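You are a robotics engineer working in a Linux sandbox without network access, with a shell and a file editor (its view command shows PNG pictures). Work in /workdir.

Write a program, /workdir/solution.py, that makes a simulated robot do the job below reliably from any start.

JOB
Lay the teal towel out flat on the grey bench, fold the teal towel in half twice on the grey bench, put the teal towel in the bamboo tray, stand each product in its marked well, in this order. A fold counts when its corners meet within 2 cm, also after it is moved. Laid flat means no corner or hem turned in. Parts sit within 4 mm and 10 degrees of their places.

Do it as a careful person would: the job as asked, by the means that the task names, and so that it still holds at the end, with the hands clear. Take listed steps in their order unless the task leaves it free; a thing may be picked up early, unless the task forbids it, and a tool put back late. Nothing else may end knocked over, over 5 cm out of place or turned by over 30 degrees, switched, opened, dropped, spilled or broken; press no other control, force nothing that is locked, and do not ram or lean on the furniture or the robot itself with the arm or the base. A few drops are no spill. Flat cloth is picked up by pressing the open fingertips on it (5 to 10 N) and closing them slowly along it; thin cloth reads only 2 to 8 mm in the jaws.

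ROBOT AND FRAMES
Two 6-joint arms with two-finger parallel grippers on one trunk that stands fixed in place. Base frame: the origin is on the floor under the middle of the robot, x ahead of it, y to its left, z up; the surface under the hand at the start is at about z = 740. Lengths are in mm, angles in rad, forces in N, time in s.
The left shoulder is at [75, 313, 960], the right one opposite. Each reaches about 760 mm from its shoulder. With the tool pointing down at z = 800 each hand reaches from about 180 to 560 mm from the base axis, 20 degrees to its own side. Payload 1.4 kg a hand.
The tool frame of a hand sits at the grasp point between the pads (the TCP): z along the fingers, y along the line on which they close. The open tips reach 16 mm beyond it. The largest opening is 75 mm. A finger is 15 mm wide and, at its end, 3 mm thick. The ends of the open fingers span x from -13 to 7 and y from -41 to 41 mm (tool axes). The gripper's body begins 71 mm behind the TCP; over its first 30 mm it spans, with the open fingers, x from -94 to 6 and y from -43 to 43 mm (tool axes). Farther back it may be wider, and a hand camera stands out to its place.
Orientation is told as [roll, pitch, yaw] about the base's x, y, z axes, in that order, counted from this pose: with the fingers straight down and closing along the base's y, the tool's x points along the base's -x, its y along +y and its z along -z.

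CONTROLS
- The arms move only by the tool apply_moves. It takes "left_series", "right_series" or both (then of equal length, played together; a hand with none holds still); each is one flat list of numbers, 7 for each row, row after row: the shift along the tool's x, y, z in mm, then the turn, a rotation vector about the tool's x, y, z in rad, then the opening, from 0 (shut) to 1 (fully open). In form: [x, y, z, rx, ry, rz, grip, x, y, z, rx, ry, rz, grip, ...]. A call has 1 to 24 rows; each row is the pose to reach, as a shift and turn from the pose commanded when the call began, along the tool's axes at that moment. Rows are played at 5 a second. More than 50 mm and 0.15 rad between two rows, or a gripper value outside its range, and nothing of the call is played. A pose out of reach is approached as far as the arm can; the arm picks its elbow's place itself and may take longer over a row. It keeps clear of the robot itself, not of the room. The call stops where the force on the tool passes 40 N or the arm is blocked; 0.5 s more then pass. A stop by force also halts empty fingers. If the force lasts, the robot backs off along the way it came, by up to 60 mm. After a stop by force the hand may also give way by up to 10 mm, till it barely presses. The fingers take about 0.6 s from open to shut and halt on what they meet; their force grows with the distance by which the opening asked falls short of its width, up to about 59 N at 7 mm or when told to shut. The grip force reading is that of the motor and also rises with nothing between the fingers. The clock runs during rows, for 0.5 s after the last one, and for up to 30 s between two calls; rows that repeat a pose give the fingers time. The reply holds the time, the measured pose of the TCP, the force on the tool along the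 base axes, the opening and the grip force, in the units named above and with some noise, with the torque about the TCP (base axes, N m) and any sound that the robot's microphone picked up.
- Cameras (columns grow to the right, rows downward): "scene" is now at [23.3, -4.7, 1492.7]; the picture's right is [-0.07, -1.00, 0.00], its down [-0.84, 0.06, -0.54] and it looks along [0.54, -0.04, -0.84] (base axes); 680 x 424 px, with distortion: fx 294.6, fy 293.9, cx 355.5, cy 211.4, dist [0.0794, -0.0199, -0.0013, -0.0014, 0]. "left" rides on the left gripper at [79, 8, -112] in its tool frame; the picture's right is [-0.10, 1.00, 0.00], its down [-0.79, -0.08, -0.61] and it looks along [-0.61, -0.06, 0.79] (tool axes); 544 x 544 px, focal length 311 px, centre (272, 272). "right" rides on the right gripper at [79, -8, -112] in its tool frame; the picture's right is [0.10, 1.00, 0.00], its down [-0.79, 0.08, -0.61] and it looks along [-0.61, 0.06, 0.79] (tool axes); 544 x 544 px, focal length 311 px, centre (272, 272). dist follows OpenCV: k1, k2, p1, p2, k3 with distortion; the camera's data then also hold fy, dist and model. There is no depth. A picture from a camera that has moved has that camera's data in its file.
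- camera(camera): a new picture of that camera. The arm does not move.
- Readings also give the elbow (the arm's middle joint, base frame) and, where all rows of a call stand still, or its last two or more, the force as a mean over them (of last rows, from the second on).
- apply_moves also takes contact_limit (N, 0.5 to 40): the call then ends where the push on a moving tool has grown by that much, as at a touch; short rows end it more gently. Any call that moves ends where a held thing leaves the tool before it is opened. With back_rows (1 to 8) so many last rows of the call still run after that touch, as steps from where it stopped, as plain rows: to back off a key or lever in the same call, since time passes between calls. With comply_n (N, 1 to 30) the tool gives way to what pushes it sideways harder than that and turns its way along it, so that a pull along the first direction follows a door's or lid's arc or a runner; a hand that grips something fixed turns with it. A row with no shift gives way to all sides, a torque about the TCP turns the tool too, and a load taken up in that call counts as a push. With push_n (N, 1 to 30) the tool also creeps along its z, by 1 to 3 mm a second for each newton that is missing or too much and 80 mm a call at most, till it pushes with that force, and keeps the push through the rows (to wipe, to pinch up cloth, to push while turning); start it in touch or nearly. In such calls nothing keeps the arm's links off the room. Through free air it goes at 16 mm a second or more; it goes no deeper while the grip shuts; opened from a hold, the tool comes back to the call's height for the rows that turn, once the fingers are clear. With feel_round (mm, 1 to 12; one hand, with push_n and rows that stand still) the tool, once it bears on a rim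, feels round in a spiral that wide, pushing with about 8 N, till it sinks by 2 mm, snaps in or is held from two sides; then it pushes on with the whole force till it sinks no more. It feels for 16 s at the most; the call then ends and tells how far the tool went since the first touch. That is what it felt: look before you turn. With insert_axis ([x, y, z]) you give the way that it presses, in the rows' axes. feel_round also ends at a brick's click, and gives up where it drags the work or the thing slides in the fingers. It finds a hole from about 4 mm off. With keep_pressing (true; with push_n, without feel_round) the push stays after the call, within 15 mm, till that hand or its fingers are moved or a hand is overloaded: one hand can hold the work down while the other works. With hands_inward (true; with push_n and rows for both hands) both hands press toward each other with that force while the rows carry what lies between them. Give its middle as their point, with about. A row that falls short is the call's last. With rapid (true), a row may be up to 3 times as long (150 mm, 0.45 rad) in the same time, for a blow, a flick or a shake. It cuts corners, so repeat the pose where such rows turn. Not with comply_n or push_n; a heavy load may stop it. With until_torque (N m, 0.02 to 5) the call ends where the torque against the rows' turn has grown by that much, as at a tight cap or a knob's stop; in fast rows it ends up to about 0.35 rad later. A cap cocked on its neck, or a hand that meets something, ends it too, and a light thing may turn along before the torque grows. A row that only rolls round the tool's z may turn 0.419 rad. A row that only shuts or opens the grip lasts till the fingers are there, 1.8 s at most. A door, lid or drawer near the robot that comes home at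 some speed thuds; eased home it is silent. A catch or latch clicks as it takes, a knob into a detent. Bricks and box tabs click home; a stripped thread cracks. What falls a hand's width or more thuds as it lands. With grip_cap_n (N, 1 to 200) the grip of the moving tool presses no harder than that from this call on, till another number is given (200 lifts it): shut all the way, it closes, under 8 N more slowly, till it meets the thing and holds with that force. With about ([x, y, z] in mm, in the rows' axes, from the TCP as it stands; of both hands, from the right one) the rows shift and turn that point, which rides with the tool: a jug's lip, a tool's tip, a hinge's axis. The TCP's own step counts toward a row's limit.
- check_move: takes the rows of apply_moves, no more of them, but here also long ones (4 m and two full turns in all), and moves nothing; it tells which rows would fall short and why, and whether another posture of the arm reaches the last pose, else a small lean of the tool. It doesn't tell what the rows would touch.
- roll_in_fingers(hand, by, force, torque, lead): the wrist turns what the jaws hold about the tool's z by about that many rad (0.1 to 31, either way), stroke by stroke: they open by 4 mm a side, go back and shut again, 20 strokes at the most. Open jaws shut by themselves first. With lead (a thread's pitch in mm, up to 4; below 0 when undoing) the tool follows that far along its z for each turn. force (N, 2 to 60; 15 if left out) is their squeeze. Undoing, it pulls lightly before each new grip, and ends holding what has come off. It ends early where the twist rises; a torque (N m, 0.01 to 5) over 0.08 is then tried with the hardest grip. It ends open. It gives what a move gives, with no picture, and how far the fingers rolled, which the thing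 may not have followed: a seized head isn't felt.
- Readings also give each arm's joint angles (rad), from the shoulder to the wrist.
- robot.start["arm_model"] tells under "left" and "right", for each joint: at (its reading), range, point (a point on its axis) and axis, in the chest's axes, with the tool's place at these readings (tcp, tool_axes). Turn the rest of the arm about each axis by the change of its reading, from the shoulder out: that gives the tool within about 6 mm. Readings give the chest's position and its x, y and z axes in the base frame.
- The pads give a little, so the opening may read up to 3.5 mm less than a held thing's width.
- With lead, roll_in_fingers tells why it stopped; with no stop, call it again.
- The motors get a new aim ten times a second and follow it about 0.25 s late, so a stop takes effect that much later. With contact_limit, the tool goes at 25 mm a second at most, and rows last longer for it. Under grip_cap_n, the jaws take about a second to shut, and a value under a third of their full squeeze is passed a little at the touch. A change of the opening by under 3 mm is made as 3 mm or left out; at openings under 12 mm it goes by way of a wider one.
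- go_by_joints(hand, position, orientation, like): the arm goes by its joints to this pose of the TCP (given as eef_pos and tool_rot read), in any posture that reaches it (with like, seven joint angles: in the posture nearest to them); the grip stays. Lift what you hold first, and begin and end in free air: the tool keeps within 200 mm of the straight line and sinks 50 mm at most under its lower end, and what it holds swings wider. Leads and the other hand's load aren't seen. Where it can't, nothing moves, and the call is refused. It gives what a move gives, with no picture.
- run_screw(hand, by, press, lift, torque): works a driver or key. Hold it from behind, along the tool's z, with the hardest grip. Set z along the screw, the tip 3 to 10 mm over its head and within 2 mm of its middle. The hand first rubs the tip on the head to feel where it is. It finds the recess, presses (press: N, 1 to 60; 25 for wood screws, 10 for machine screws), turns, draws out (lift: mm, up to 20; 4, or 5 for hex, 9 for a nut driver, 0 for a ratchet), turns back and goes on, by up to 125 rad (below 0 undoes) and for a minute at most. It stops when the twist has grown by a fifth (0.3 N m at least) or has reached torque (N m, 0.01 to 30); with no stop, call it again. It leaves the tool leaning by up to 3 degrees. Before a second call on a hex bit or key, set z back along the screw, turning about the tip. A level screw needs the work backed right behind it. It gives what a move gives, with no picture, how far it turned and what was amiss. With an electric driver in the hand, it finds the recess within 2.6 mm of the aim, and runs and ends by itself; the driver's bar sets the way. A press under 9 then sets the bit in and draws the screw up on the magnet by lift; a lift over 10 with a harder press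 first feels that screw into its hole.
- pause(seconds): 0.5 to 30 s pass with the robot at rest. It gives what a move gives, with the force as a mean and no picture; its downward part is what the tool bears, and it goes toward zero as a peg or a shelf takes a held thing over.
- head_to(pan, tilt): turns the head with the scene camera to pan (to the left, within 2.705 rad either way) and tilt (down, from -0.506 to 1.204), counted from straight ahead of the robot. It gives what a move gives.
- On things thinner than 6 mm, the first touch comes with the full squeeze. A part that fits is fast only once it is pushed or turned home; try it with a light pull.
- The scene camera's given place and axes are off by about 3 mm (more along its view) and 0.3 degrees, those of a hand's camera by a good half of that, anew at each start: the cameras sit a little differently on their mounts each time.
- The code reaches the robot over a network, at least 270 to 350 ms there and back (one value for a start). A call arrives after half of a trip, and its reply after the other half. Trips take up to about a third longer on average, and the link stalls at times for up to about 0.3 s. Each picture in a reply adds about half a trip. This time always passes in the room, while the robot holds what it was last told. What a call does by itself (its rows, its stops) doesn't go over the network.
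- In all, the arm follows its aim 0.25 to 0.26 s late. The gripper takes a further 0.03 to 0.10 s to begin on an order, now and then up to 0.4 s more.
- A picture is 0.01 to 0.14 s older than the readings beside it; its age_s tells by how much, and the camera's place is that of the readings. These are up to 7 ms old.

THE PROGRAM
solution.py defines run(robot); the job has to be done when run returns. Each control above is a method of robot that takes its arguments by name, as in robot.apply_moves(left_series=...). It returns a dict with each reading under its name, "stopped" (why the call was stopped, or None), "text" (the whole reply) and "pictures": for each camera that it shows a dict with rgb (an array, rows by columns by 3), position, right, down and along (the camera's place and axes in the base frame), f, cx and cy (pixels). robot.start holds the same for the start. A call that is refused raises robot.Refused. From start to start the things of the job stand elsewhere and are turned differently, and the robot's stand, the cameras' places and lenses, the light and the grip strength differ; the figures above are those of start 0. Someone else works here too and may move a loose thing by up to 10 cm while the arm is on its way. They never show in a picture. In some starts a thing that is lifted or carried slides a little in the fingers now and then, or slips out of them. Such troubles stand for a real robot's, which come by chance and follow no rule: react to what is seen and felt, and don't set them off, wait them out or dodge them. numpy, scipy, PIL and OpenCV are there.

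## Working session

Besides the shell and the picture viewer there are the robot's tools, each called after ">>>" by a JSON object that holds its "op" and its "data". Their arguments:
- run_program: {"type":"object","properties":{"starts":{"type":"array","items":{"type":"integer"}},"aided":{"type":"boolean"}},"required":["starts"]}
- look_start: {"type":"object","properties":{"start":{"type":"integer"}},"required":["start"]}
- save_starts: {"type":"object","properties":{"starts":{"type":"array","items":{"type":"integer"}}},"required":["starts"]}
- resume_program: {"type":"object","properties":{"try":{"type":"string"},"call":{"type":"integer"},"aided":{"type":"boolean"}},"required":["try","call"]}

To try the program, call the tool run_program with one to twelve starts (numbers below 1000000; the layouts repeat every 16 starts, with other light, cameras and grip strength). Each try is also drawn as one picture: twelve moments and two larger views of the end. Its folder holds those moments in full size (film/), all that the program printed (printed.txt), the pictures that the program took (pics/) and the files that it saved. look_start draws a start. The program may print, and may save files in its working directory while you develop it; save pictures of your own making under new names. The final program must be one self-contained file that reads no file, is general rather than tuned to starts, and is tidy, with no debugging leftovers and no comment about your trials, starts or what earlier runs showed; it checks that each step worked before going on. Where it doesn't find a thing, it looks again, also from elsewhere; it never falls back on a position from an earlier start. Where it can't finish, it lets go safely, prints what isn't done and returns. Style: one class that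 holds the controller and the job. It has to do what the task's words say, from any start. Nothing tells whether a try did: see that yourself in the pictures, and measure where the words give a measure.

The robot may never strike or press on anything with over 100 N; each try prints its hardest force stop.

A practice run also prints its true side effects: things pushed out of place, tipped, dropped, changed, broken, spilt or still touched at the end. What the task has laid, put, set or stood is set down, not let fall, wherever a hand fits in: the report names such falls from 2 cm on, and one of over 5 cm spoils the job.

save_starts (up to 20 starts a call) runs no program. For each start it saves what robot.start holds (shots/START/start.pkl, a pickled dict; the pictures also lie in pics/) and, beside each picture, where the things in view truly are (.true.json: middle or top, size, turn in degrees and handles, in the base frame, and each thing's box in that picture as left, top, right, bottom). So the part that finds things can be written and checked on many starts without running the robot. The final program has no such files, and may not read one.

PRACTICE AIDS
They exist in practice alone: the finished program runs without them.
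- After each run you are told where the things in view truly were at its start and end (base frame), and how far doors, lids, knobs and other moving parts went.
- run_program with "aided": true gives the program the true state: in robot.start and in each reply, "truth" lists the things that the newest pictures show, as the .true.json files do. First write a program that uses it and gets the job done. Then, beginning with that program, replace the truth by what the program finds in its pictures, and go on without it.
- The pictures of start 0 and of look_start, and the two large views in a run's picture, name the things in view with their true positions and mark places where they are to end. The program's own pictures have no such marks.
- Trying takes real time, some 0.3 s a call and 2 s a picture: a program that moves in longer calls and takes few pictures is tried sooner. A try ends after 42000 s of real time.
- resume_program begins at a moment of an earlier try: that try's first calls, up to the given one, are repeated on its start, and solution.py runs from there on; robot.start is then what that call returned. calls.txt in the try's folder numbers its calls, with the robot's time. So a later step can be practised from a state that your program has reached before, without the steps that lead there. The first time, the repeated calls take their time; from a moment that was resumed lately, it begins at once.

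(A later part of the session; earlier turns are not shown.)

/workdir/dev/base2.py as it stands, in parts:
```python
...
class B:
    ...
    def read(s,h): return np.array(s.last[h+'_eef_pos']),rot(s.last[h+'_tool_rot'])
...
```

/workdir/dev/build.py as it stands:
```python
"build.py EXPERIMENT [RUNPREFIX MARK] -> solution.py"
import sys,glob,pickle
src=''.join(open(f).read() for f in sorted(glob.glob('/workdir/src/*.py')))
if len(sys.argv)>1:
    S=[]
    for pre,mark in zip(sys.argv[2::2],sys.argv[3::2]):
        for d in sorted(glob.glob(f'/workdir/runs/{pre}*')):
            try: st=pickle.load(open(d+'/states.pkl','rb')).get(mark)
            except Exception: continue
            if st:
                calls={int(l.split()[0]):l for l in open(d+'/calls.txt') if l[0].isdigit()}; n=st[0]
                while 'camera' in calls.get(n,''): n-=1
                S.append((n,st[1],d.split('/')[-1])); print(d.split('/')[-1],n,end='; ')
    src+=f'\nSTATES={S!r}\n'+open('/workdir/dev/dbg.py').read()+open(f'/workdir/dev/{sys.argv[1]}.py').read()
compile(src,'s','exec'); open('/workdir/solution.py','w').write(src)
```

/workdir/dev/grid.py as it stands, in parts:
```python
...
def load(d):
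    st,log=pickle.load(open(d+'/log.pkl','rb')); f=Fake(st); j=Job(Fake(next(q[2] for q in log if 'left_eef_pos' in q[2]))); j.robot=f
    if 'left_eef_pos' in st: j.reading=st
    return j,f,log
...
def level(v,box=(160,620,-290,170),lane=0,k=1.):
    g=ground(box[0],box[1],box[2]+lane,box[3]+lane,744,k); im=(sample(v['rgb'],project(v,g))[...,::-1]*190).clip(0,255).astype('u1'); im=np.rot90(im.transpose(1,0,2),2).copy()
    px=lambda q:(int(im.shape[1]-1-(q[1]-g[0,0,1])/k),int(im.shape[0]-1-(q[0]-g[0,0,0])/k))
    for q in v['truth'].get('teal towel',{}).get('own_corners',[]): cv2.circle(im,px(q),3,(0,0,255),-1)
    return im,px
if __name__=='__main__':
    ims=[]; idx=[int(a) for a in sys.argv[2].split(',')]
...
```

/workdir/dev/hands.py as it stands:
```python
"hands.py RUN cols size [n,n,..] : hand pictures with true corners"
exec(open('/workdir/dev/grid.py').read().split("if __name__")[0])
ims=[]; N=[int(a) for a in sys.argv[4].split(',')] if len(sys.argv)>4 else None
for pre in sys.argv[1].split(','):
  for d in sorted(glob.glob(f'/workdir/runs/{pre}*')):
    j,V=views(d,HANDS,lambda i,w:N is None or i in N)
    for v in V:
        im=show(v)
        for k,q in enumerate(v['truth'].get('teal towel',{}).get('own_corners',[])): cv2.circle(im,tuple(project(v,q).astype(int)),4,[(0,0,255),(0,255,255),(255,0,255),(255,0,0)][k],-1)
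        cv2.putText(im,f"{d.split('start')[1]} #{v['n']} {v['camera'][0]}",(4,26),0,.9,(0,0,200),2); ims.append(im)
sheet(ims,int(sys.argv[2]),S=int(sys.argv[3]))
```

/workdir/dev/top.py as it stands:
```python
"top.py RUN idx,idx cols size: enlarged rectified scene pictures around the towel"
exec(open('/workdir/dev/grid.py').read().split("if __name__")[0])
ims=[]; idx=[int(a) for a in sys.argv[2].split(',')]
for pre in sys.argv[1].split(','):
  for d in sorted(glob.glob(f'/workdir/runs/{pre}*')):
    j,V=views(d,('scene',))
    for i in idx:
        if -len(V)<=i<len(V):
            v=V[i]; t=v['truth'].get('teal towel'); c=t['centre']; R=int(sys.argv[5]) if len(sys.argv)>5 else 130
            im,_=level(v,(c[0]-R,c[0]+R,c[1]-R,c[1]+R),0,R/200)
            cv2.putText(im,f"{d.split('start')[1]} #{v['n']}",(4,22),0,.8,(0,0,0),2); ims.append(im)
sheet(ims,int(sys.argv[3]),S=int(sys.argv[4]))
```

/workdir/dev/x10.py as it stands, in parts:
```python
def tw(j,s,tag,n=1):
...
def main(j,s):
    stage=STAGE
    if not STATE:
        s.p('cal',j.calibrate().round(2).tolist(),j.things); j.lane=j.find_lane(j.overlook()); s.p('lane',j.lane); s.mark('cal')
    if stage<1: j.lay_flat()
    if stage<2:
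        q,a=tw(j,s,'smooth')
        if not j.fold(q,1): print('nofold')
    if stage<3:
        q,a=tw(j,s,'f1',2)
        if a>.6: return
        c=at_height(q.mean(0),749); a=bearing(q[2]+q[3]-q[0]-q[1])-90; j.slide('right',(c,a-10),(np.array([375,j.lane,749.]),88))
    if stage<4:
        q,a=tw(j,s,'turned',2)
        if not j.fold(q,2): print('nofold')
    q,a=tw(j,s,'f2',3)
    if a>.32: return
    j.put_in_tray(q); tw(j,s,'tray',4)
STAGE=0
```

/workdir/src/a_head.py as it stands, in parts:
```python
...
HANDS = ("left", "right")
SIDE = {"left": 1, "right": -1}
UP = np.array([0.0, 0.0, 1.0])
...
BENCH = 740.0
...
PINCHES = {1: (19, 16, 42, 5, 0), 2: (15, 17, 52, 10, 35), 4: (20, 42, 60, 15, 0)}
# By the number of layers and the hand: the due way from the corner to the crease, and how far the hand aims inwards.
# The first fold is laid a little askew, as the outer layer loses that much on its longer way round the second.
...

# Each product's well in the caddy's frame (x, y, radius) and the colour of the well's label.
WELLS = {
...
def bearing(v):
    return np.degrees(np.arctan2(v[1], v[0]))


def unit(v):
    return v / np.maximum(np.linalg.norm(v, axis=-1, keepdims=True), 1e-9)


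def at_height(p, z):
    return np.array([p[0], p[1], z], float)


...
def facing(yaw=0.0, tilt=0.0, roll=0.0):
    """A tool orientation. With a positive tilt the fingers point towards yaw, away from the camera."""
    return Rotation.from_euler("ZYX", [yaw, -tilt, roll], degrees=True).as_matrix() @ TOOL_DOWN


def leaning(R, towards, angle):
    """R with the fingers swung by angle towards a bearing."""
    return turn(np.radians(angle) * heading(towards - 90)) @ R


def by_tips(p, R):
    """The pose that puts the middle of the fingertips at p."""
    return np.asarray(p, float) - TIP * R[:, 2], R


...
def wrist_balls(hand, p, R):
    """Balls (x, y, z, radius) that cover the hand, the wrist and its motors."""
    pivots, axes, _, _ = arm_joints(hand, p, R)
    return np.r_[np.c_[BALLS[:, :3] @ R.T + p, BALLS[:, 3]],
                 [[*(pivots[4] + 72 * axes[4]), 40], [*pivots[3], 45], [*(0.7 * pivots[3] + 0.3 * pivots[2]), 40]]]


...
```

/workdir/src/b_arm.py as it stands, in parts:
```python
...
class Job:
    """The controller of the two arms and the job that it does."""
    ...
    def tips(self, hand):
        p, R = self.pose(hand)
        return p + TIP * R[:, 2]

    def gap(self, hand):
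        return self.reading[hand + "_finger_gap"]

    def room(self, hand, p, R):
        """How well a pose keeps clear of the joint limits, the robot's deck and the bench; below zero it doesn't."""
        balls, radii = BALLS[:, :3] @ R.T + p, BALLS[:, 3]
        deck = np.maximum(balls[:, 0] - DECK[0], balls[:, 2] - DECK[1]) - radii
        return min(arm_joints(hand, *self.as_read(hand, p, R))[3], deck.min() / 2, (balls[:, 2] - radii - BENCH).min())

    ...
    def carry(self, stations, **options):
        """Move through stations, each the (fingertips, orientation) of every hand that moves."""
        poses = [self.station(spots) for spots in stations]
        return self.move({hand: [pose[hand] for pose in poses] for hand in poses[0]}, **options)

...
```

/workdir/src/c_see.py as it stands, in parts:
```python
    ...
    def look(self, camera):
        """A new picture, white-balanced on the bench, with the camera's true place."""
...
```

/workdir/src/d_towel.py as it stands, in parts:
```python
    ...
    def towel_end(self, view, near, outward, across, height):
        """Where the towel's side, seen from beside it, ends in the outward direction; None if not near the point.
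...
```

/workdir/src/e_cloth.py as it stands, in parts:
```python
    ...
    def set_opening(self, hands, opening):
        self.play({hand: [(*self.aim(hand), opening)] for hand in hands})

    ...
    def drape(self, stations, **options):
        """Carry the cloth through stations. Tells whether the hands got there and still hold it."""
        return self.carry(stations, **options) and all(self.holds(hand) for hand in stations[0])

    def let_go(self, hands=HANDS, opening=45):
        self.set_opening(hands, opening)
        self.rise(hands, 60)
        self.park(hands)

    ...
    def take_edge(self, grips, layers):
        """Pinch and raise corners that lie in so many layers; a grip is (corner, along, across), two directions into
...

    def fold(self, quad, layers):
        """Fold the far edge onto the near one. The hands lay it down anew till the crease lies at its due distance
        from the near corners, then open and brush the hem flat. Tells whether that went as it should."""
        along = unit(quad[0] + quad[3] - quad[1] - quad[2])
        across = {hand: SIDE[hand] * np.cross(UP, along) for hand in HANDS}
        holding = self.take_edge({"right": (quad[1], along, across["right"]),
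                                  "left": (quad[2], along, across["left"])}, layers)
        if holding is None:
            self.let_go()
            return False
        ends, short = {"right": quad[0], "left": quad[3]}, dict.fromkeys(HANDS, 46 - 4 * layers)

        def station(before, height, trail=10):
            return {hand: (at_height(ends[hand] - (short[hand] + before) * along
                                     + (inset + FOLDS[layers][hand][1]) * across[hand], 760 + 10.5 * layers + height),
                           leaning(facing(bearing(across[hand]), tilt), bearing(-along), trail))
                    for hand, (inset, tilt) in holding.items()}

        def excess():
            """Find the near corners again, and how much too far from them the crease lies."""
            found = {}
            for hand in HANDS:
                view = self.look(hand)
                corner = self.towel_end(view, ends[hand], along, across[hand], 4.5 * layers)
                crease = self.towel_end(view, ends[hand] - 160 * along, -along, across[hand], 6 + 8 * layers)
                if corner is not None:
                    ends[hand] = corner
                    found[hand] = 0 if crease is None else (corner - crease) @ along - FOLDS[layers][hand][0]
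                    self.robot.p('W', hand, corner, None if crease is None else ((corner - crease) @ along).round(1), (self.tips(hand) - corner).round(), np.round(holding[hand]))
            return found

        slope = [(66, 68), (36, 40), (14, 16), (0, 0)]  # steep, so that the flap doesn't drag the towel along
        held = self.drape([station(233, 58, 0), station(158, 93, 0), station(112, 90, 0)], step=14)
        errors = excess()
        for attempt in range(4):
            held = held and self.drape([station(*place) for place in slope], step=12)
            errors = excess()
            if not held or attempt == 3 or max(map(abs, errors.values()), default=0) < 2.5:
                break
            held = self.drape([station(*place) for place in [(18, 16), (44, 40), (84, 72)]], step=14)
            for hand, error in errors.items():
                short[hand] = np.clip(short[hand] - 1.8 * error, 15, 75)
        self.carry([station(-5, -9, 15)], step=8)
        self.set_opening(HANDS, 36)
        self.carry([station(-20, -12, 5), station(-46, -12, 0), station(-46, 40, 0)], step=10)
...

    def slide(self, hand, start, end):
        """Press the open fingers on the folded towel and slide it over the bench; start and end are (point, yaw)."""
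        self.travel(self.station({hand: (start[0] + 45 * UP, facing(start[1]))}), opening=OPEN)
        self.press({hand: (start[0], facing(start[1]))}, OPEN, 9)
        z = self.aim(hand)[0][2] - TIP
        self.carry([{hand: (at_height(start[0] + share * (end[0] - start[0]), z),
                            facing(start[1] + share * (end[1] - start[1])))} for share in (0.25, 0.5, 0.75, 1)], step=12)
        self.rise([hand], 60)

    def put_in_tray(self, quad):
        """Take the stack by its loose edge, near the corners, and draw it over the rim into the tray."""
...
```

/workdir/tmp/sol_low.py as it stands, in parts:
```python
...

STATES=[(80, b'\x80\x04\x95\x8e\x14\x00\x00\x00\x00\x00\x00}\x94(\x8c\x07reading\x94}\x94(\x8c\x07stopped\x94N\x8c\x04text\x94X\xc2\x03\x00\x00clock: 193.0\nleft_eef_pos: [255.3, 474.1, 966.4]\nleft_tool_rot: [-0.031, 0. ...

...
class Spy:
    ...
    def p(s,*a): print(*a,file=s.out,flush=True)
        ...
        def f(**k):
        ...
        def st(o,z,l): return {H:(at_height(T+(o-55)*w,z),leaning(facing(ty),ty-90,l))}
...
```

```bash
cd /workdir; cat > dev/wlog.py <<'E'
import sys,glob,re
for d in sorted(glob.glob(f'/workdir/runs/{sys.argv[1]}*')):
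    o=[]
    for l in open(d+'/out.txt'):
        if l.startswith('W'):
            n=re.findall(r'None|-?\d+\.?\d*',l); f=lambda v:'-' if v=='None' else str(round(float(v)))
            o.append(f"{l[2]}{f(n[0])} w{f(n[3])} s{f(n[4])}"+(';' if l[2]=='r' else ''))
        if 'MARK f1' in l: o.append('\n   ')
        if '>>' in l: o.append('!'+l[9:60].replace(' ','_')[:int(sys.argv[2]) if len(sys.argv)>2 else 28])
    print(d.split('start')[1],' '.join(o))
E
python3 dev/wlog.py 042; awk '/MARK f2/,/MARK tray/' runs/042_start31/out.txt | cut -c1-200
```

```text
28 l229 w165 s142 r234 w161 s131; l230 w150 s41 r236 w144 s38; l229 w150 s41 r236 w151 s46; l228 w152 s36 r236 w147 s41; l226 w150 s30 r236 w148 s43; 
    l227 w185 s140 r219 w184 s143; l221 w162 s43 r224 w151 s32; l228 w130 s8 r225 w145 s29; l219 w166 s51 r223 w154 s37; l228 w128 s6 r225 w136 s20; !"right_hand_out_of_reach,_ap !"right_hand_out_of_reach,_ap
31 l235 w164 s135 r244 w161 s126; l236 w150 s39 r247 w142 s38; l232 w151 s41 r247 w154 s54; l232 w154 s31 r247 w148 s43; l230 w148 s22 r248 w146 s41; !"left_hand_out_of_reach,_app 
    l224 w171 s144 r226 w168 s138; l231 w135 s30 r228 w142 s35; l227 w150 s58 r220 w156 s54; l226 w137 s45 r219 w142 s34; l223 w150 s61 r214 w151 s48; !"right_hand_out_of_reach,_ap !"right_hand_out_of_reach,_ap !"right_hand_out_of_reach,_ap
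32 l232 w159 s136 r246 w160 s128; l231 w152 s42 r249 w148 s38; l230 w148 s35 r249 w150 s42; 
    l227 w167 s140 r233 w168 s129; l230 w142 s34 r238 w140 s33; l229 w144 s43 r238 w148 s49; !"right_hand_out_of_reach,_ap
33 l232 w157 s136 r252 w160 s125; l230 w155 s44 r252 w152 s39; l231 w145 s29 r253 w148 s34; l230 w150 s36 r252 w149 s36; 
    l225 w167 s146 r231 w170 s136; l221 w148 s42 r228 w148 s38; l222 w142 s32 r228 w146 s34; l221 w143 s37 r227 w148 s37;
34 !'stopped_in_row_5_(left_hand !'stopped_in_row_3_(left_hand l258 w160 s134 r264 w163 s131; l260 w145 s41 r262 w152 s44; l260 w144 s45 r261 w150 s36; l260 w144 s52 r260 w149 s32; l259 w150 s59 r258 w149 s32; 
    l221 w161 s145 r230 w174 s128; l218 w147 s43 r227 w145 s40; l214 w142 s40 r226 w144 s41; l211 w144 s43 r225 w147 s47; !"left_hand_out_of_reach,_app !"right_hand_out_of_reach,_ap !"right_hand_out_of_reach,_ap !"right_hand_out_of_reach,_ap !"right_hand_out_of_reach,_ap !"right_hand_out_of_reach,_ap !"right_hand_out_of_reach,_ap !"right_hand_out_of_reach,_ap !"right_hand_out_of_reach,_ap
35 l258 w161 s135 r264 w162 s127; l259 w146 s44 r264 w149 s41; 
    l238 w152 s131 r234 w167 s124; l225 w142 s52 r230 w152 s43; l217 w142 s53 r225 w151 s37; l216 w142 s51 r222 w147 s29; !"right_hand_out_of_reach,_ap !"right_hand_out_of_reach,_ap !"right_hand_out_of_reach,_ap !"right_hand_out_of_reach,_ap !"right_hand_out_of_reach,_ap !"right_hand_out_of_reach,_ap !"right_hand_out_of_reach,_ap !"right_hand_out_of_reach,_ap !"right_hand_out_of_reach,_ap !"right_hand_out_of_reach,_ap !"right_hand_out_of_reach,_ap
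36 l230 w157 s138 r251 w158 s121; l232 w155 s42 r252 w135 s39; l231 w151 s32 r252 w150 s64; l230 w149 s27 r252 w151 s58; l230 w146 s25 r252 w151 s53; 
    l228 w165 s143 r240 w167 s123; l228 w142 s39 r241 w136 s34; l216 w154 s59 r238 w148 s56; l216 w137 s33 r238 w135 s48; l213 w144 s50 r237 w146 s66; !"left_hand_out_of_reach,_app
45 l242 w160 s133 r244 w162 s130; l244 w150 s41 r244 w154 s41; l244 w155 s38 r244 w149 s31; l244 w152 s26 r244 w148 s29; l243 w147 s20 r244 w146 s30; 
    l214 w178 s153 r232 w169 s132; l216 w161 s38 r227 w152 s44; l205 w146 s26 r223 w152 s33; l196 w141 s27 r215 w148 s30; l192 w141 s28 r213 w138 s24; !"left_hand_out_of_reach,_app
==== MARK f2 118 249.4 989
119 252.9 carry/travel/take_edge r tips [ 251.2 -257.6  882.4] err [  14.9 -152.1   65. ] [ 0.8  6.3 -4.2] F [1.4, -0.7, 2.3] gap 75.1
     >> ["right hand out of reach, approached as far as the arm can: row 9 (row 9: the arm would meet the robot's body; short by 31.0 mm and 0.052 rad)"]
120 254.8 shift/travel/take_edge r tips [ 291.4 -273.9  903.6] err [-4.8 -1.2 -3.8] [-0.4  0.5 -0.9] F [-1.7, 0.1, -0.4] gap 75.1
121 258.0 carry/travel/take_edge r tips [ 234.5 -105.6  815.9] err [-3.2 -0.1 -2. ] [-0.2  0.4 -0.6] F [0.3, 0.4, 1.0] gap 75.1
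122 cam right look/take_edge/put_in_tray [[215, -112, 763], [192, -124, 751], [212, -135, 743], [214, -115, 743]] 787.0 0.27
123 259.9 set_opening/let_go/put_in_tray r tips [ 234.9 -104.9  815.7] err [-2.8  0.5 -2.3] [-0.1  0.3 -0.6] F [-0.3, -0.3, 1.0] gap 45.0
124 261.3 carry/rise/let_go r tips [ 231.2 -105.9  869.9] err [-3.6 -0.9 -5.7] [-0.5  0.7 -0.5] F [0.4, -0.5, -2.3] gap 45.0
125 265.1 carry/travel/park r tips [ 255.3 -469.2  941.9] err [-4.7  0.9 -2.1] [-0.2 -0.  -1. ] F [-1.1, 0.4, -0.9] gap 45.0
126 cam scene look/overlook/tw [[215, -112, 763], [192, -124, 751], [212, -135, 743], [214, -115, 743]] 787.0 0.27
==== MARK tray 126 265.1 1005
```

```bash
cd /workdir && grep -E "cam (left|right) look/excess" runs/042_start31/out.txt | cut -d' ' -f1,3 | tr '\n' ' '; python3 dev/hands.py 042_start31 4 360 $(grep -E "cam (left|right) look/excess" runs/042_start31/out.txt | cut -d' ' -f1 | sed -n '3,10p;13,16p' | tr '\n' ',' | sed 's/,$//')
```

```text
57 left 58 right 60 left 61 right 64 left 65 right 68 left 69 right 72 left 73 right 94 left 95 right 97 left 98 right 101 left 102 right 105 left 106 right 109 left 110 right 
```

View /workdir/tmp/a.png

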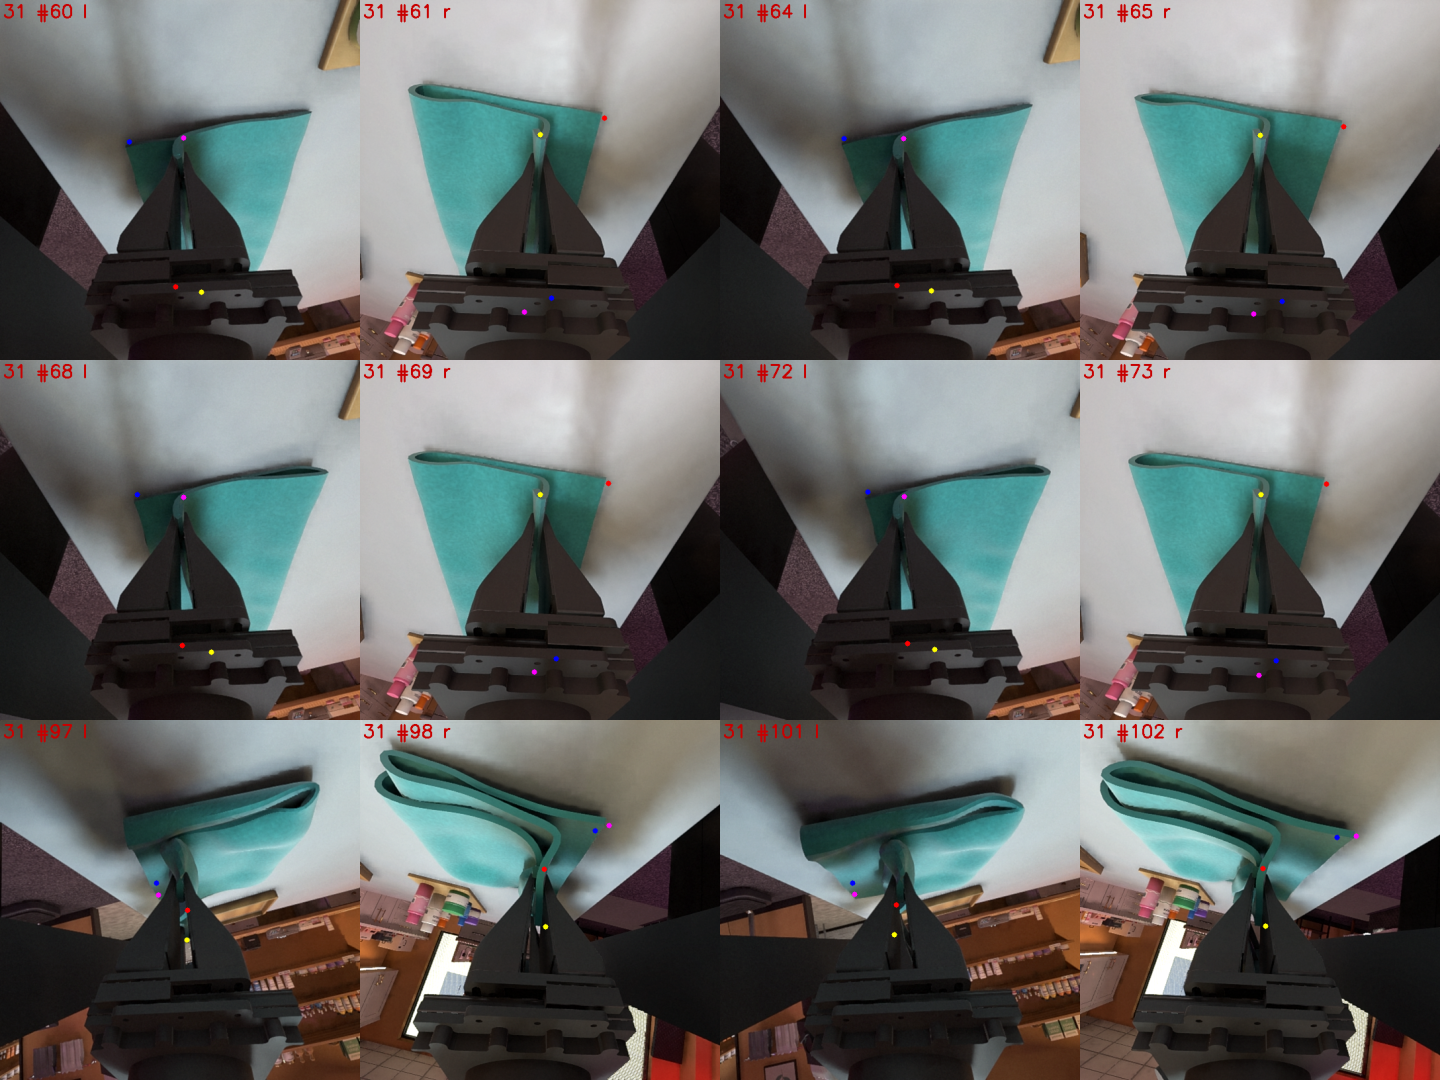

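```bash
cd /workdir && cat > dev/tabs.py <<'E'
exec(open('/workdir/dev/grid.py').read().split("if __name__")[0])
np.set_printoptions(suppress=True,precision=0,linewidth=200)
for pre in sys.argv[1].split(','):
 for d in sorted(glob.glob(f'/workdir/runs/{pre}*')):
    j,f,log=load(d); st=pickle.load(open(d+'/states.pkl','rb')); a=st['turned'][0]; b=st['f2'][0]; o=[]; tb=[t for t in pickle.load(open(d+'/log.pkl','rb'))[0]['truth'] if t['name']=='grey bench'][0]
    for n,k,r,state,where,i in log:
        if 'left_eef_pos' in r: j.reading=r
        if a<i<=b:
            j.errors=pickle.loads(state)[0]; t={t['name']:t for t in r.get('truth',[])}.get('teal towel')
            if n=='camera' and k['camera']!='left' and t:
                c=np.array(t['own_corners']); x=j.tips('right')
                if k['camera']=='scene': o.append(f"END D{c[0,0]-last:.0f} C{c[1,0]-last:.0f} B{c[2,0]-last:.0f} A{c[3,0]-last:.0f}")
                elif where[1]=='take_edge': c0=c
                else: o.append(f"g{j.gap('right')} D{c[0]-x} C{c[1]-x} A{c[3,0]-x[0]:.0f}"); last=x[0]
            if where[:2]==['pinch','take_edge'] and 'right_series' in k: p=f"pin D{(c0[0]-j.tips('right'))[:2]} C{(c0[1]-j.tips('right'))[:2]}"
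    print(d.split('start')[1],p,*[x.replace('. ',' ').replace('.]',']') for x in (o[1],o[-2],o[-1])],sep=' | ')
E
python3 dev/tabs.py 042 | sed 's/  */ /g'
```

```text
28 | pin D[ 29. -26.] C[ 23. -33.] | g4.2 D[ 5 -17 -1] C[ -0 -23 18] A-21 | g4.2 D[ 4 -18 -1] C[ 0 -23 18] A-11 | END D-20 C-48 B-14 A-11
31 | pin D[ 16. -27.] C[ 9. -39.] | g6.1 D[ -3 -13 -1] C[-12 -7 35] A-33 | g6.1 D[ -1 -15 -1] C[-12 -11 34] A-44 | END D-47 C-70 B-50 A-48
32 | pin D[ 18. -25.] C[ 9. -32.] | g4.0 D[-7 8 8] C[ -8 -17 13] A-37 | g4.0 D[-6 7 8] C[ -7 -19 13] A-51 | END D-59 C-91 B-57 A-58
33 | pin D[ 28. -26.] C[ 20. -35.] | g4.8 D[-1 -6 14] C[ -4 -17 26] A-28 | g4.8 D[-1 -6 13] C[ -4 -17 26] A-27 | END D-34 C-50 B-32 A-27
34 | pin D[ 31. -33.] C[ 20. -35.] | g4.0 D[ 8 -0 5] C[ 5 -17 18] A-27 | g4.0 D[7 0 5] C[ 4 -17 17] A-35 | END D-27 C-50 B-42 A-35
35 | pin D[ 26. -22.] C[ 15. -29.] | g4.0 D[ 2 -8 -3] C[ -3 -25 17] A-30 | g4.0 D[ 2 -9 -3] C[ -3 -25 16] A-13 | END D-26 C-44 B-24 A-14
36 | pin D[ 26. -25.] C[ 19. -27.] | g4.2 D[-2 -2 12] C[ -4 -15 17] A-32 | g4.2 D[-3 -1 13] C[ -5 -15 17] A-63 | END D-48 C-69 B-63 A-64
45 | pin D[ 31. -29.] C[ 20. -42.] | g3.4 D[ 9 -0 15] C[ -4 -20 31] A-36 | g3.8 D[ 12 -11 14] C[ -3 -23 29] A-15 | END D-13 C-37 B-18 A-19
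```

```bash
cd /workdir && cat dev/clear.py | head -40; python3 - <<'E'
exec(open('/workdir/dev/off.py').read())
j=Job.__new__(Job); j.errors={h:np.zeros(10) for h in HANDS}
for lane in (-84,-40,65):
  for layers,half,tilts in ((1,140,(0,20)),(2,58,(35,))):
    for tilt in tilts:
      o=[]
      for x,trail in ((330,30),(330,45),(330,55),(300,35),(300,45)):
        r=[];B=[]
        for h in HANDS:
            R=leaning(facing(-90*SIDE[h],tilt),0,trail); p,R=by_tips((x,lane+half*SIDE[h],744+12*layers),R); r.append(round(j.room(h,p,R))); B.append(wrist_balls(h,p,R))
        a,b=B; d=(np.linalg.norm(a[:, None, :3] - b[:, :3], axis=2) - a[:, 3:] - b[:, 3]).min()
        o.append(f"{x}/{trail}:{r} {d:.0f}")
      print(lane,layers,tilt,*o)
E
```

```text
exec(open('/workdir/dev/off.py').read())
def balls(h,p,R):
    P,A,_,_=arm_joints(h,p,R)
    T=np.array([[92,0,-115,20],[-85,28,-78,17],[-85,-28,-78,17],[-44,0,-100,42],[-44,0,-140,35],[0,0,0,12]])
    return np.r_[np.c_[T[:,:3]@R.T+p,T[:,3]],[[*(P[4]+A[4]*72),40],[*(P[4]+A[4]*30),38],[*P[3],45],[*(.7*P[3]+.3*P[2]),40]]]
def apart(st):
    a,b=(balls(h,*st[h]) for h in HANDS); return (np.linalg.norm(a[:,None,:3]-b[:,:3],axis=-1)-a[:,3,None]-b[:,3]).min()
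st=pickle.load(open('/workdir/shots/0/start.pkl','rb')); J=Job(Fake(st))
def rep(st): return '[%3.0f %3.0f |%3.0f]'%(*[J.room(h,*st[h]) for h in HANDS],apart(st))
-84 1 0 330/30:[21, 18] 19 330/45:[2, 2] 17 330/55:[-8, -8] 19 300/35:[-1, -1] 9 300/45:[-11, -11] 7
-84 1 20 330/30:[20, 8] 150 330/45:[1, -3] 150 330/55:[-10, -34] 150 300/35:[1, -3] 150 300/45:[-10, -10] 150
-84 2 35 330/30:[23, 11] 51 330/45:[5, 2] 51 330/55:[-5, -24] 51 300/35:[2, 1] 51 300/45:[-8, -8] 51
-40 1 0 330/30:[21, 21] 12 330/45:[2, 2] 10 330/55:[-8, -8] 13 300/35:[-1, -1] 2 300/45:[-11, -11] -1
-40 1 20 330/30:[20, 12] 150 330/45:[1, 1] 150 330/55:[-10, -17] 150 300/35:[1, 1] 150 300/45:[-10, -10] 150
-40 2 35 330/30:[23, 16] 51 330/45:[5, 5] 51 330/55:[-5, -11] 51 300/35:[2, 2] 51 300/45:[-8, -8] 51
65 1 0 330/30:[21, 21] 15 330/45:[2, 2] 14 330/55:[-8, -8] 16 300/35:[-1, -1] 5 300/45:[-11, -11] 3
65 1 20 330/30:[10, 20] 150 330/45:[-1, 1] 150 330/55:[-27, -10] 150 300/35:[-1, 1] 150 300/45:[-10, -10] 150
65 2 35 330/30:[13, 23] 51 330/45:[4, 5] 51 330/55:[-18, -5] 51 300/35:[2, 2] 51 300/45:[-8, -8] 51
```

```bash
cd /workdir && python3 - <<'E'
s=open('src/a_head.py').read()
a=s.index("# By the number of layers and the hand"); b=s.index("# Each product's well")
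s=s[:a]+'''# By the number of layers and the hand: how far short of the near corner the hand lets go, and how far inwards.
# The first fold is laid a little askew, as the outer layer loses that much on its longer way round the second.
FOLDS = {1: {"right": (32, 10), "left": (31, -11)}, 2: {"right": (28, -6), "left": (28, -3)}}

'''+s[b:]
open('src/a_head.py','w').write(s)
s=open('src/e_cloth.py').read()
a=s.index("    def fold("); b=s.index("    def slide")
s=s[:a]+'''    def fold(self, quad, layers):
        """Fold the far edge onto the near one. Tells whether the hands held it all the way."""
        along = unit(quad[0] + quad[3] - quad[1] - quad[2])
        across = {hand: SIDE[hand] * np.cross(UP, along) for hand in HANDS}
        holding = self.take_edge({"right": (quad[1], along, across["right"]),
                                  "left": (quad[2], along, across["left"])}, layers)
        if holding is None:
            self.let_go()
            return False
        drawn = max(0, 320 - quad[[0, 3], 0].mean())  # the rising hands draw the towel off the robot
        ends = {"right": quad[0] - drawn * along, "left": quad[3] - drawn * along}

        def station(before, height, trail):
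            return {hand: (at_height(ends[hand] - (FOLDS[layers][hand][0] + before) * along
                                     + (inset + FOLDS[layers][hand][1]) * across[hand], BENCH + 7 * layers + height),
                           leaning(facing(bearing(across[hand]), tilt), bearing(-along), trail))
                    for hand, (inset, tilt) in holding.items()}

        # The way down is steep, so that the flap doesn't drag the towel along, and ends with the hem lying flat.
        held = True
        for way in ([(160, 75, 0), (142, 122, 0), (115, 120, 0)], [(77, 92, 10), (47, 64, 20)],
                    [(25, 40, 30), (11, 22, 38), (0, 9, 40)]):
            if not self.drape([station(*place) for place in way], step=12):
                held = False
                break
            for hand in HANDS:
                corner = self.towel_end(self.look(hand), ends[hand], along, across[hand], 4.5 * layers)
                if corner is not None:
                    ends[hand] = corner
                    self.robot.p('W', hand, corner, None, (self.tips(hand) - corner).round(), np.round(holding[hand]))
        if not held:
            self.carry([station(25, 40, 20), station(0, 12, 30)], step=12)
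        self.set_opening(HANDS, 22)
        self.carry([station(-18, 16, 36), station(-34, 30, 28), station(-34, 80, 10)], step=10)
        return held

'''+s[b:]
open('src/e_cloth.py','w').write(s)
s=open('dev/x10.py').read().replace("j.put_in_tray(q); tw(j,s,'tray',4)","if TRAY: j.put_in_tray(q); tw(j,s,'tray',4)")+"TRAY=0\n"
open('dev/x10.py','w').write(s)
E
python3 dev/build.py x10
```

```text
(no output)
```

>>> {"op": "run_program", "data": {"starts": [28,31,32,33,35,45], "aided": true}}

```text
start 28: the program ran to its end; ended at 281 s after 120 calls; force stops 0; side effects: none; picture: runs/043_start28/film.png
truly, at the start (base frame, mm): teal towel middle [404.0, -49.0, 758.0], its own corners [[280.0, -73.0, 743.0], [403.0, -148.0, 743.0], [526.0, -78.0, 743.0], [370.0, 60.0, 743.0]], 35% lying open; grey bench top [600.0, -105.0, 740.0], turned -90.0 degrees; facial tray top [449.0, -420.0, 745.0], turned -120.0 degrees; facial caddy middle [647.0, 179.0, 750.0], turned 140.0 degrees; small cleanser bottle middle [469.0, 192.0, 792.0], turned -101.0 degrees; small toner bottle middle [456.0, 125.0, 788.0], turned -101.0 degrees; small serum bottle middle [482.0, 259.0, 781.0], turned -101.0 degrees; small mask jar middle [389.0, 138.0, 769.0], turned -101.0 degrees; small cream jar middle [415.0, 271.0, 768.0], turned -101.0 degrees; small eye gel vial middle [402.0, 204.0, 776.0], turned -101.0 degrees; bamboo tray middle [449.0, -420.0, 751.0], turned -120.0 degrees; goods board middle [436.0, 198.0, 744.0], turned -101.0 degrees
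truly, at the end (base frame, mm): teal towel middle [317.0, -87.0, 753.0], its own corners [[261.0, -163.0, 769.0], [256.0, -175.0, 755.0], [247.0, -170.0, 749.0], [258.0, -171.0, 743.0]], 28% lying open; grey bench top [600.0, -105.0, 740.0], turned -90.0 degrees; facial tray top [449.0, -420.0, 745.0], turned -120.0 degrees; facial caddy middle [647.0, 179.0, 750.0], turned 140.0 degrees; small cleanser bottle middle [469.0, 192.0, 792.0], turned -101.0 degrees; small toner bottle middle [456.0, 125.0, 788.0], turned -101.0 degrees; small serum bottle middle [482.0, 259.0, 781.0], turned -101.0 degrees; small mask jar middle [389.0, 138.0, 769.0], turned -101.0 degrees; small cream jar middle [415.0, 271.0, 768.0], turned -101.0 degrees; small eye gel vial middle [402.0, 204.0, 776.0], turned -101.0 degrees; bamboo tray middle [449.0, -420.0, 751.0], turned -120.0 degrees; goods board middle [436.0, 198.0, 744.0], turned -101.0 degrees
smooth 0.98 0.97 177 | f1 [[-8,15,15],[8,8,21]] [150,318,154,311] | turned [[-16,-6,16],[-8,7,19]] [309,149,316,151] | f2 [[-11,1,6],[-2,-4,12],[3,8,26],15] [150,152,153,160] |

start 31: the program ran to its end; ended at 196 s after 90 calls; force stops 0; side effects: none; picture: runs/043_start31/film.png
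truly, at the start (base frame, mm): teal towel middle [404.0, 1.0, 758.0], its own corners [[280.0, -23.0, 743.0], [403.0, -98.0, 743.0], [526.0, -28.0, 743.0], [370.0, 110.0, 743.0]], 35% lying open; grey bench top [600.0, -55.0, 740.0], turned -90.0 degrees; facial tray top [351.0, -433.0, 745.0], turned -81.0 degrees; facial caddy middle [666.0, 118.0, 750.0], turned 67.0 degrees; small cleanser bottle middle [485.0, 246.0, 792.0], turned -91.0 degrees; small toner bottle middle [484.0, 178.0, 788.0], turned -91.0 degrees; small serum bottle middle [486.0, 314.0, 781.0], turned -91.0 degrees; small mask jar middle [416.0, 179.0, 769.0], turned -91.0 degrees; small cream jar middle [418.0, 315.0, 768.0], turned -91.0 degrees; small eye gel vial middle [417.0, 247.0, 776.0], turned -91.0 degrees; bamboo tray middle [351.0, -433.0, 751.0], turned -81.0 degrees; goods board middle [451.0, 246.0, 744.0], turned -91.0 degrees
truly, at the end (base frame, mm): teal towel middle [297.0, -117.0, 751.0], its own corners [[251.0, -213.0, 749.0], [266.0, -281.0, 750.0], [211.0, -150.0, 743.0], [240.0, -110.0, 743.0]], 39% lying open; grey bench top [600.0, -55.0, 740.0], turned -90.0 degrees; facial tray top [351.0, -433.0, 745.0], turned -81.0 degrees; facial caddy middle [666.0, 118.0, 750.0], turned 67.0 degrees; small cleanser bottle middle [485.0, 246.0, 792.0], turned -91.0 degrees; small toner bottle middle [484.0, 178.0, 788.0], turned -91.0 degrees; small serum bottle middle [486.0, 314.0, 781.0], turned -91.0 degrees; small mask jar middle [416.0, 179.0, 769.0], turned -91.0 degrees; small cream jar middle [418.0, 315.0, 768.0], turned -91.0 degrees; small eye gel vial middle [417.0, 247.0, 776.0], turned -91.0 degrees; bamboo tray middle [351.0, -433.0, 751.0], turned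 -81.0 degrees; goods board middle [451.0, 246.0, 744.0], turned -91.0 degrees
smooth 1.0 0.99 101 | f1 [[-62,15,5],[-44,16,1]] [179,320,179,308] | turned [[-16,-61,5],[-15,-44,1]] [301,174,321,174] | f2 [[-29,-40,0],[26,-171,7],[11,-103,6],172] [185,184,160,175] |

start 32: the program ran to its end; ended at 213 s after 96 calls; force stops 0; side effects: none; picture: runs/043_start32/film.png
truly, at the start (base frame, mm): teal towel middle [404.0, 1.0, 758.0], its own corners [[280.0, -23.0, 743.0], [403.0, -98.0, 743.0], [526.0, -28.0, 743.0], [370.0, 110.0, 743.0]], 35% lying open; grey bench top [600.0, -55.0, 740.0], turned -90.0 degrees; facial tray top [399.0, -414.0, 745.0], turned -112.0 degrees; facial caddy middle [657.0, 210.0, 750.0], turned 38.0 degrees; small cleanser bottle middle [472.0, 266.0, 792.0], turned -85.0 degrees; small toner bottle middle [478.0, 199.0, 788.0], turned -85.0 degrees; small serum bottle middle [467.0, 334.0, 781.0], turned -85.0 degrees; small mask jar middle [410.0, 193.0, 769.0], turned -85.0 degrees; small cream jar middle [399.0, 329.0, 768.0], turned -85.0 degrees; small eye gel vial middle [405.0, 261.0, 776.0], turned -85.0 degrees; bamboo tray middle [399.0, -414.0, 751.0], turned -112.0 degrees; goods board middle [439.0, 264.0, 744.0], turned -85.0 degrees
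truly, at the end (base frame, mm): teal towel middle [336.0, -56.0, 751.0], its own corners [[276.0, -111.0, 762.0], [257.0, -126.0, 758.0], [260.0, -134.0, 755.0], [268.0, -134.0, 745.0]], 27% lying open; grey bench top [600.0, -55.0, 740.0], turned -90.0 degrees; facial tray top [399.0, -414.0, 745.0], turned -112.0 degrees; facial caddy middle [657.0, 210.0, 750.0], turned 38.0 degrees; small cleanser bottle middle [472.0, 266.0, 792.0], turned -85.0 degrees; small toner bottle middle [478.0, 199.0, 788.0], turned -85.0 degrees; small serum bottle middle [467.0, 334.0, 781.0], turned -85.0 degrees; small mask jar middle [410.0, 193.0, 769.0], turned -85.0 degrees; small cream jar middle [399.0, 329.0, 768.0], turned -85.0 degrees; small eye gel vial middle [405.0, 261.0, 776.0], turned -85.0 degrees; bamboo tray middle [399.0, -414.0, 751.0], turned -112.0 degrees; goods board middle [439.0, 264.0, 744.0], turned -85.0 degrees
smooth 0.99 0.97 115 | f1 [[-6,12,16],[3,8,18]] [146,315,144,313] | turned [[-11,-5,16],[-8,2,16]] [310,147,319,151] | f2 [[-8,0,10],[-11,8,13],[8,23,17],28] [147,153,151,150] |

start 33: the program ran to its end; ended at 215 s after 95 calls; force stops 0; side effects: none; picture: runs/043_start33/film.png
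truly, at the start (base frame, mm): teal towel middle [404.0, 1.0, 758.0], its own corners [[280.0, -23.0, 743.0], [403.0, -98.0, 743.0], [526.0, -28.0, 743.0], [370.0, 110.0, 743.0]], 35% lying open; grey bench top [600.0, -55.0, 740.0], turned -90.0 degrees; facial tray top [405.0, -368.0, 745.0], turned -71.0 degrees; facial caddy middle [634.0, 233.0, 750.0], turned 106.0 degrees; small cleanser bottle middle [462.0, 247.0, 792.0], turned -90.0 degrees; small toner bottle middle [463.0, 179.0, 788.0], turned -90.0 degrees; small serum bottle middle [461.0, 315.0, 781.0], turned -90.0 degrees; small mask jar middle [395.0, 178.0, 769.0], turned -90.0 degrees; small cream jar middle [393.0, 314.0, 768.0], turned -90.0 degrees; small eye gel vial middle [394.0, 246.0, 776.0], turned -90.0 degrees; goods board middle [428.0, 247.0, 744.0], turned -90.0 degrees; bamboo tray middle [405.0, -368.0, 751.0], turned -71.0 degrees
truly, at the end (base frame, mm): teal towel middle [348.0, -53.0, 754.0], its own corners [[301.0, -108.0, 769.0], [277.0, -89.0, 753.0], [240.0, -130.0, 744.0], [288.0, -87.0, 743.0]], 31% lying open; grey bench top [600.0, -55.0, 740.0], turned -90.0 degrees; facial tray top [405.0, -368.0, 745.0], turned -71.0 degrees; facial caddy middle [634.0, 233.0, 750.0], turned 106.0 degrees; small cleanser bottle middle [462.0, 247.0, 792.0], turned -90.0 degrees; small toner bottle middle [463.0, 179.0, 788.0], turned -90.0 degrees; small serum bottle middle [461.0, 315.0, 781.0], turned -90.0 degrees; small mask jar middle [395.0, 178.0, 769.0], turned -90.0 degrees; small cream jar middle [393.0, 314.0, 768.0], turned -90.0 degrees; small eye gel vial middle [394.0, 246.0, 776.0], turned -90.0 degrees; bamboo tray middle [405.0, -368.0, 751.0], turned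 -71.0 degrees; goods board middle [428.0, 247.0, 744.0], turned -90.0 degrees
smooth 1.0 1.0 103 | f1 [[36,48,7],[-25,50,21]] [134,310,162,318] | turned [[-46,42,6],[-52,-27,17]] [312,129,307,163] | f2 [[-48,-43,1],[-11,-2,10],[13,-21,26],64] [183,123,146,173] |

start 35: the program ran to its end; ended at 193 s after 89 calls; force stops 0; side effects: none; picture: runs/043_start35/film.png
truly, at the start (base frame, mm): teal towel middle [404.0, 1.0, 758.0], its own corners [[280.0, -23.0, 743.0], [403.0, -98.0, 743.0], [526.0, -28.0, 743.0], [370.0, 110.0, 743.0]], 35% lying open; grey bench top [600.0, -55.0, 740.0], turned -90.0 degrees; facial tray top [434.0, -433.0, 745.0], turned -121.0 degrees; facial caddy middle [641.0, 126.0, 750.0], turned -130.0 degrees; small cleanser bottle middle [475.0, 276.0, 792.0], turned -84.0 degrees; small toner bottle middle [482.0, 208.0, 788.0], turned -84.0 degrees; small serum bottle middle [467.0, 343.0, 781.0], turned -84.0 degrees; small mask jar middle [415.0, 201.0, 769.0], turned -84.0 degrees; small cream jar middle [399.0, 336.0, 768.0], turned -84.0 degrees; small eye gel vial middle [407.0, 268.0, 776.0], turned -84.0 degrees; goods board middle [441.0, 272.0, 744.0], turned -84.0 degrees; bamboo tray middle [434.0, -433.0, 751.0], turned -121.0 degrees
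truly, at the end (base frame, mm): teal towel middle [341.0, -72.0, 753.0], its own corners [[278.0, -132.0, 762.0], [273.0, -148.0, 754.0], [254.0, -138.0, 749.0], [266.0, -150.0, 744.0]], 26% lying open; grey bench top [600.0, -55.0, 740.0], turned -90.0 degrees; facial tray top [434.0, -433.0, 745.0], turned -121.0 degrees; facial caddy middle [641.0, 126.0, 750.0], turned -130.0 degrees; small cleanser bottle middle [475.0, 276.0, 792.0], turned -84.0 degrees; small toner bottle middle [482.0, 208.0, 788.0], turned -84.0 degrees; small serum bottle middle [467.0, 343.0, 781.0], turned -84.0 degrees; small mask jar middle [415.0, 201.0, 769.0], turned -84.0 degrees; small cream jar middle [399.0, 336.0, 768.0], turned -84.0 degrees; small eye gel vial middle [407.0, 268.0, 776.0], turned -84.0 degrees; bamboo tray middle [434.0, -433.0, 751.0], turned -121.0 degrees; goods board middle [441.0, 272.0, 744.0], turned -84.0 degrees
smooth 0.99 0.98 97 | f1 [[-12,20,14],[14,10,3]] [142,311,154,308] | turned [[-20,-10,14],[-10,13,4]] [298,150,314,154] | f2 [[-12,12,5],[7,2,10],[12,18,18],24] [159,153,156,152] |

start 45: the program ran to its end; ended at 130 s after 61 calls; force stops 0; side effects: none; picture: runs/043_start45/film.png
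truly, at the start (base frame, mm): teal towel middle [404.0, 101.0, 758.0], its own corners [[280.0, 77.0, 743.0], [403.0, 2.0, 743.0], [526.0, 72.0, 743.0], [370.0, 210.0, 743.0]], 35% lying open; grey bench top [600.0, 45.0, 740.0], turned -90.0 degrees; facial tray top [360.0, -261.0, 745.0], turned -110.0 degrees; facial caddy middle [668.0, 263.0, 750.0], turned 71.0 degrees; small cleanser bottle middle [466.0, 339.0, 792.0], turned -94.0 degrees; small toner bottle middle [461.0, 271.0, 788.0], turned -94.0 degrees; small serum bottle middle [471.0, 407.0, 781.0], turned -94.0 degrees; small mask jar middle [393.0, 276.0, 769.0], turned -94.0 degrees; small cream jar middle [373.0, 459.0, 764.0], turned 179.0 degrees; small eye gel vial middle [398.0, 344.0, 776.0], turned -94.0 degrees; bamboo tray middle [360.0, -261.0, 751.0], turned -110.0 degrees; goods board middle [432.0, 341.0, 744.0], turned -94.0 degrees
truly, at the end (base frame, mm): teal towel middle [354.0, 82.0, 746.0], its own corners [[241.0, -73.0, 746.0], [286.0, -50.0, 762.0], [344.0, 242.0, 748.0], [260.0, 232.0, 744.0]], 62% lying open; grey bench top [600.0, 45.0, 740.0], turned -90.0 degrees; facial tray top [360.0, -261.0, 745.0], turned -110.0 degrees; facial caddy middle [668.0, 263.0, 750.0], turned 71.0 degrees; small cleanser bottle middle [466.0, 339.0, 792.0], turned -94.0 degrees; small toner bottle middle [461.0, 271.0, 788.0], turned -94.0 degrees; small serum bottle middle [471.0, 407.0, 781.0], turned -94.0 degrees; small mask jar middle [393.0, 276.0, 769.0], turned -94.0 degrees; small cream jar middle [373.0, 459.0, 764.0], turned 179.0 degrees; small eye gel vial middle [398.0, 344.0, 776.0], turned -94.0 degrees; goods board middle [432.0, 341.0, 744.0], turned -94.0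 degrees; bamboo tray middle [360.0, -261.0, 751.0], turned -110.0 degrees
smooth 0.96 0.97 80 | f1 [[45,23,16],[84,10,4]] [175,313,192,300] |
```

```bash
cd /workdir; python3 dev/wlog.py 043 | sed 's/w- //g'; python3 dev/top.py 043 -3,-1 6 240 180
```

```text
28 !'stopped_in_row_5_(left_hand !'stopped_in_row_3_(left_hand l278 s187 r267 s194; l264 s89 r269 s71; l257 s41 r265 s32; 
    l323 s139 r305 s153; l303 s89 r257 s123; l260 s65 r253 s41;
31 l264 s198 r265 s202; l268 s72 r272 s70; l266 s34 r276 s28; 
    l306 s158 r302 s157; l252 s126 r264 s111; l250 s32 r259 s33; !"left_hand_out_of_reach,_app
32 !'stopped_in_row_3_(left_hand l254 s203 r270 s199; l256 s75 r274 s71; l252 s38 r273 s30; 
    l319 s141 r310 s149; l281 s109 r276 s108; l263 s46 r269 s36;
33 l260 s198 r273 s195; l261 s77 r274 s70; l258 s34 r272 s31; 
    l324 s148 r309 s141; l296 s97 r283 s101; l267 s52 r244 s71;
35 l268 s198 r266 s199; l267 s75 r266 s79; l260 s37 r264 s38; !"left_hand_out_of_reach,_app 
    l315 s146 r308 s148; l288 s97 r265 s116; l266 s45 r253 s49; !"left_hand_out_of_reach,_app
45 r327 s137; r296 s108; r257 s71; 
   
```

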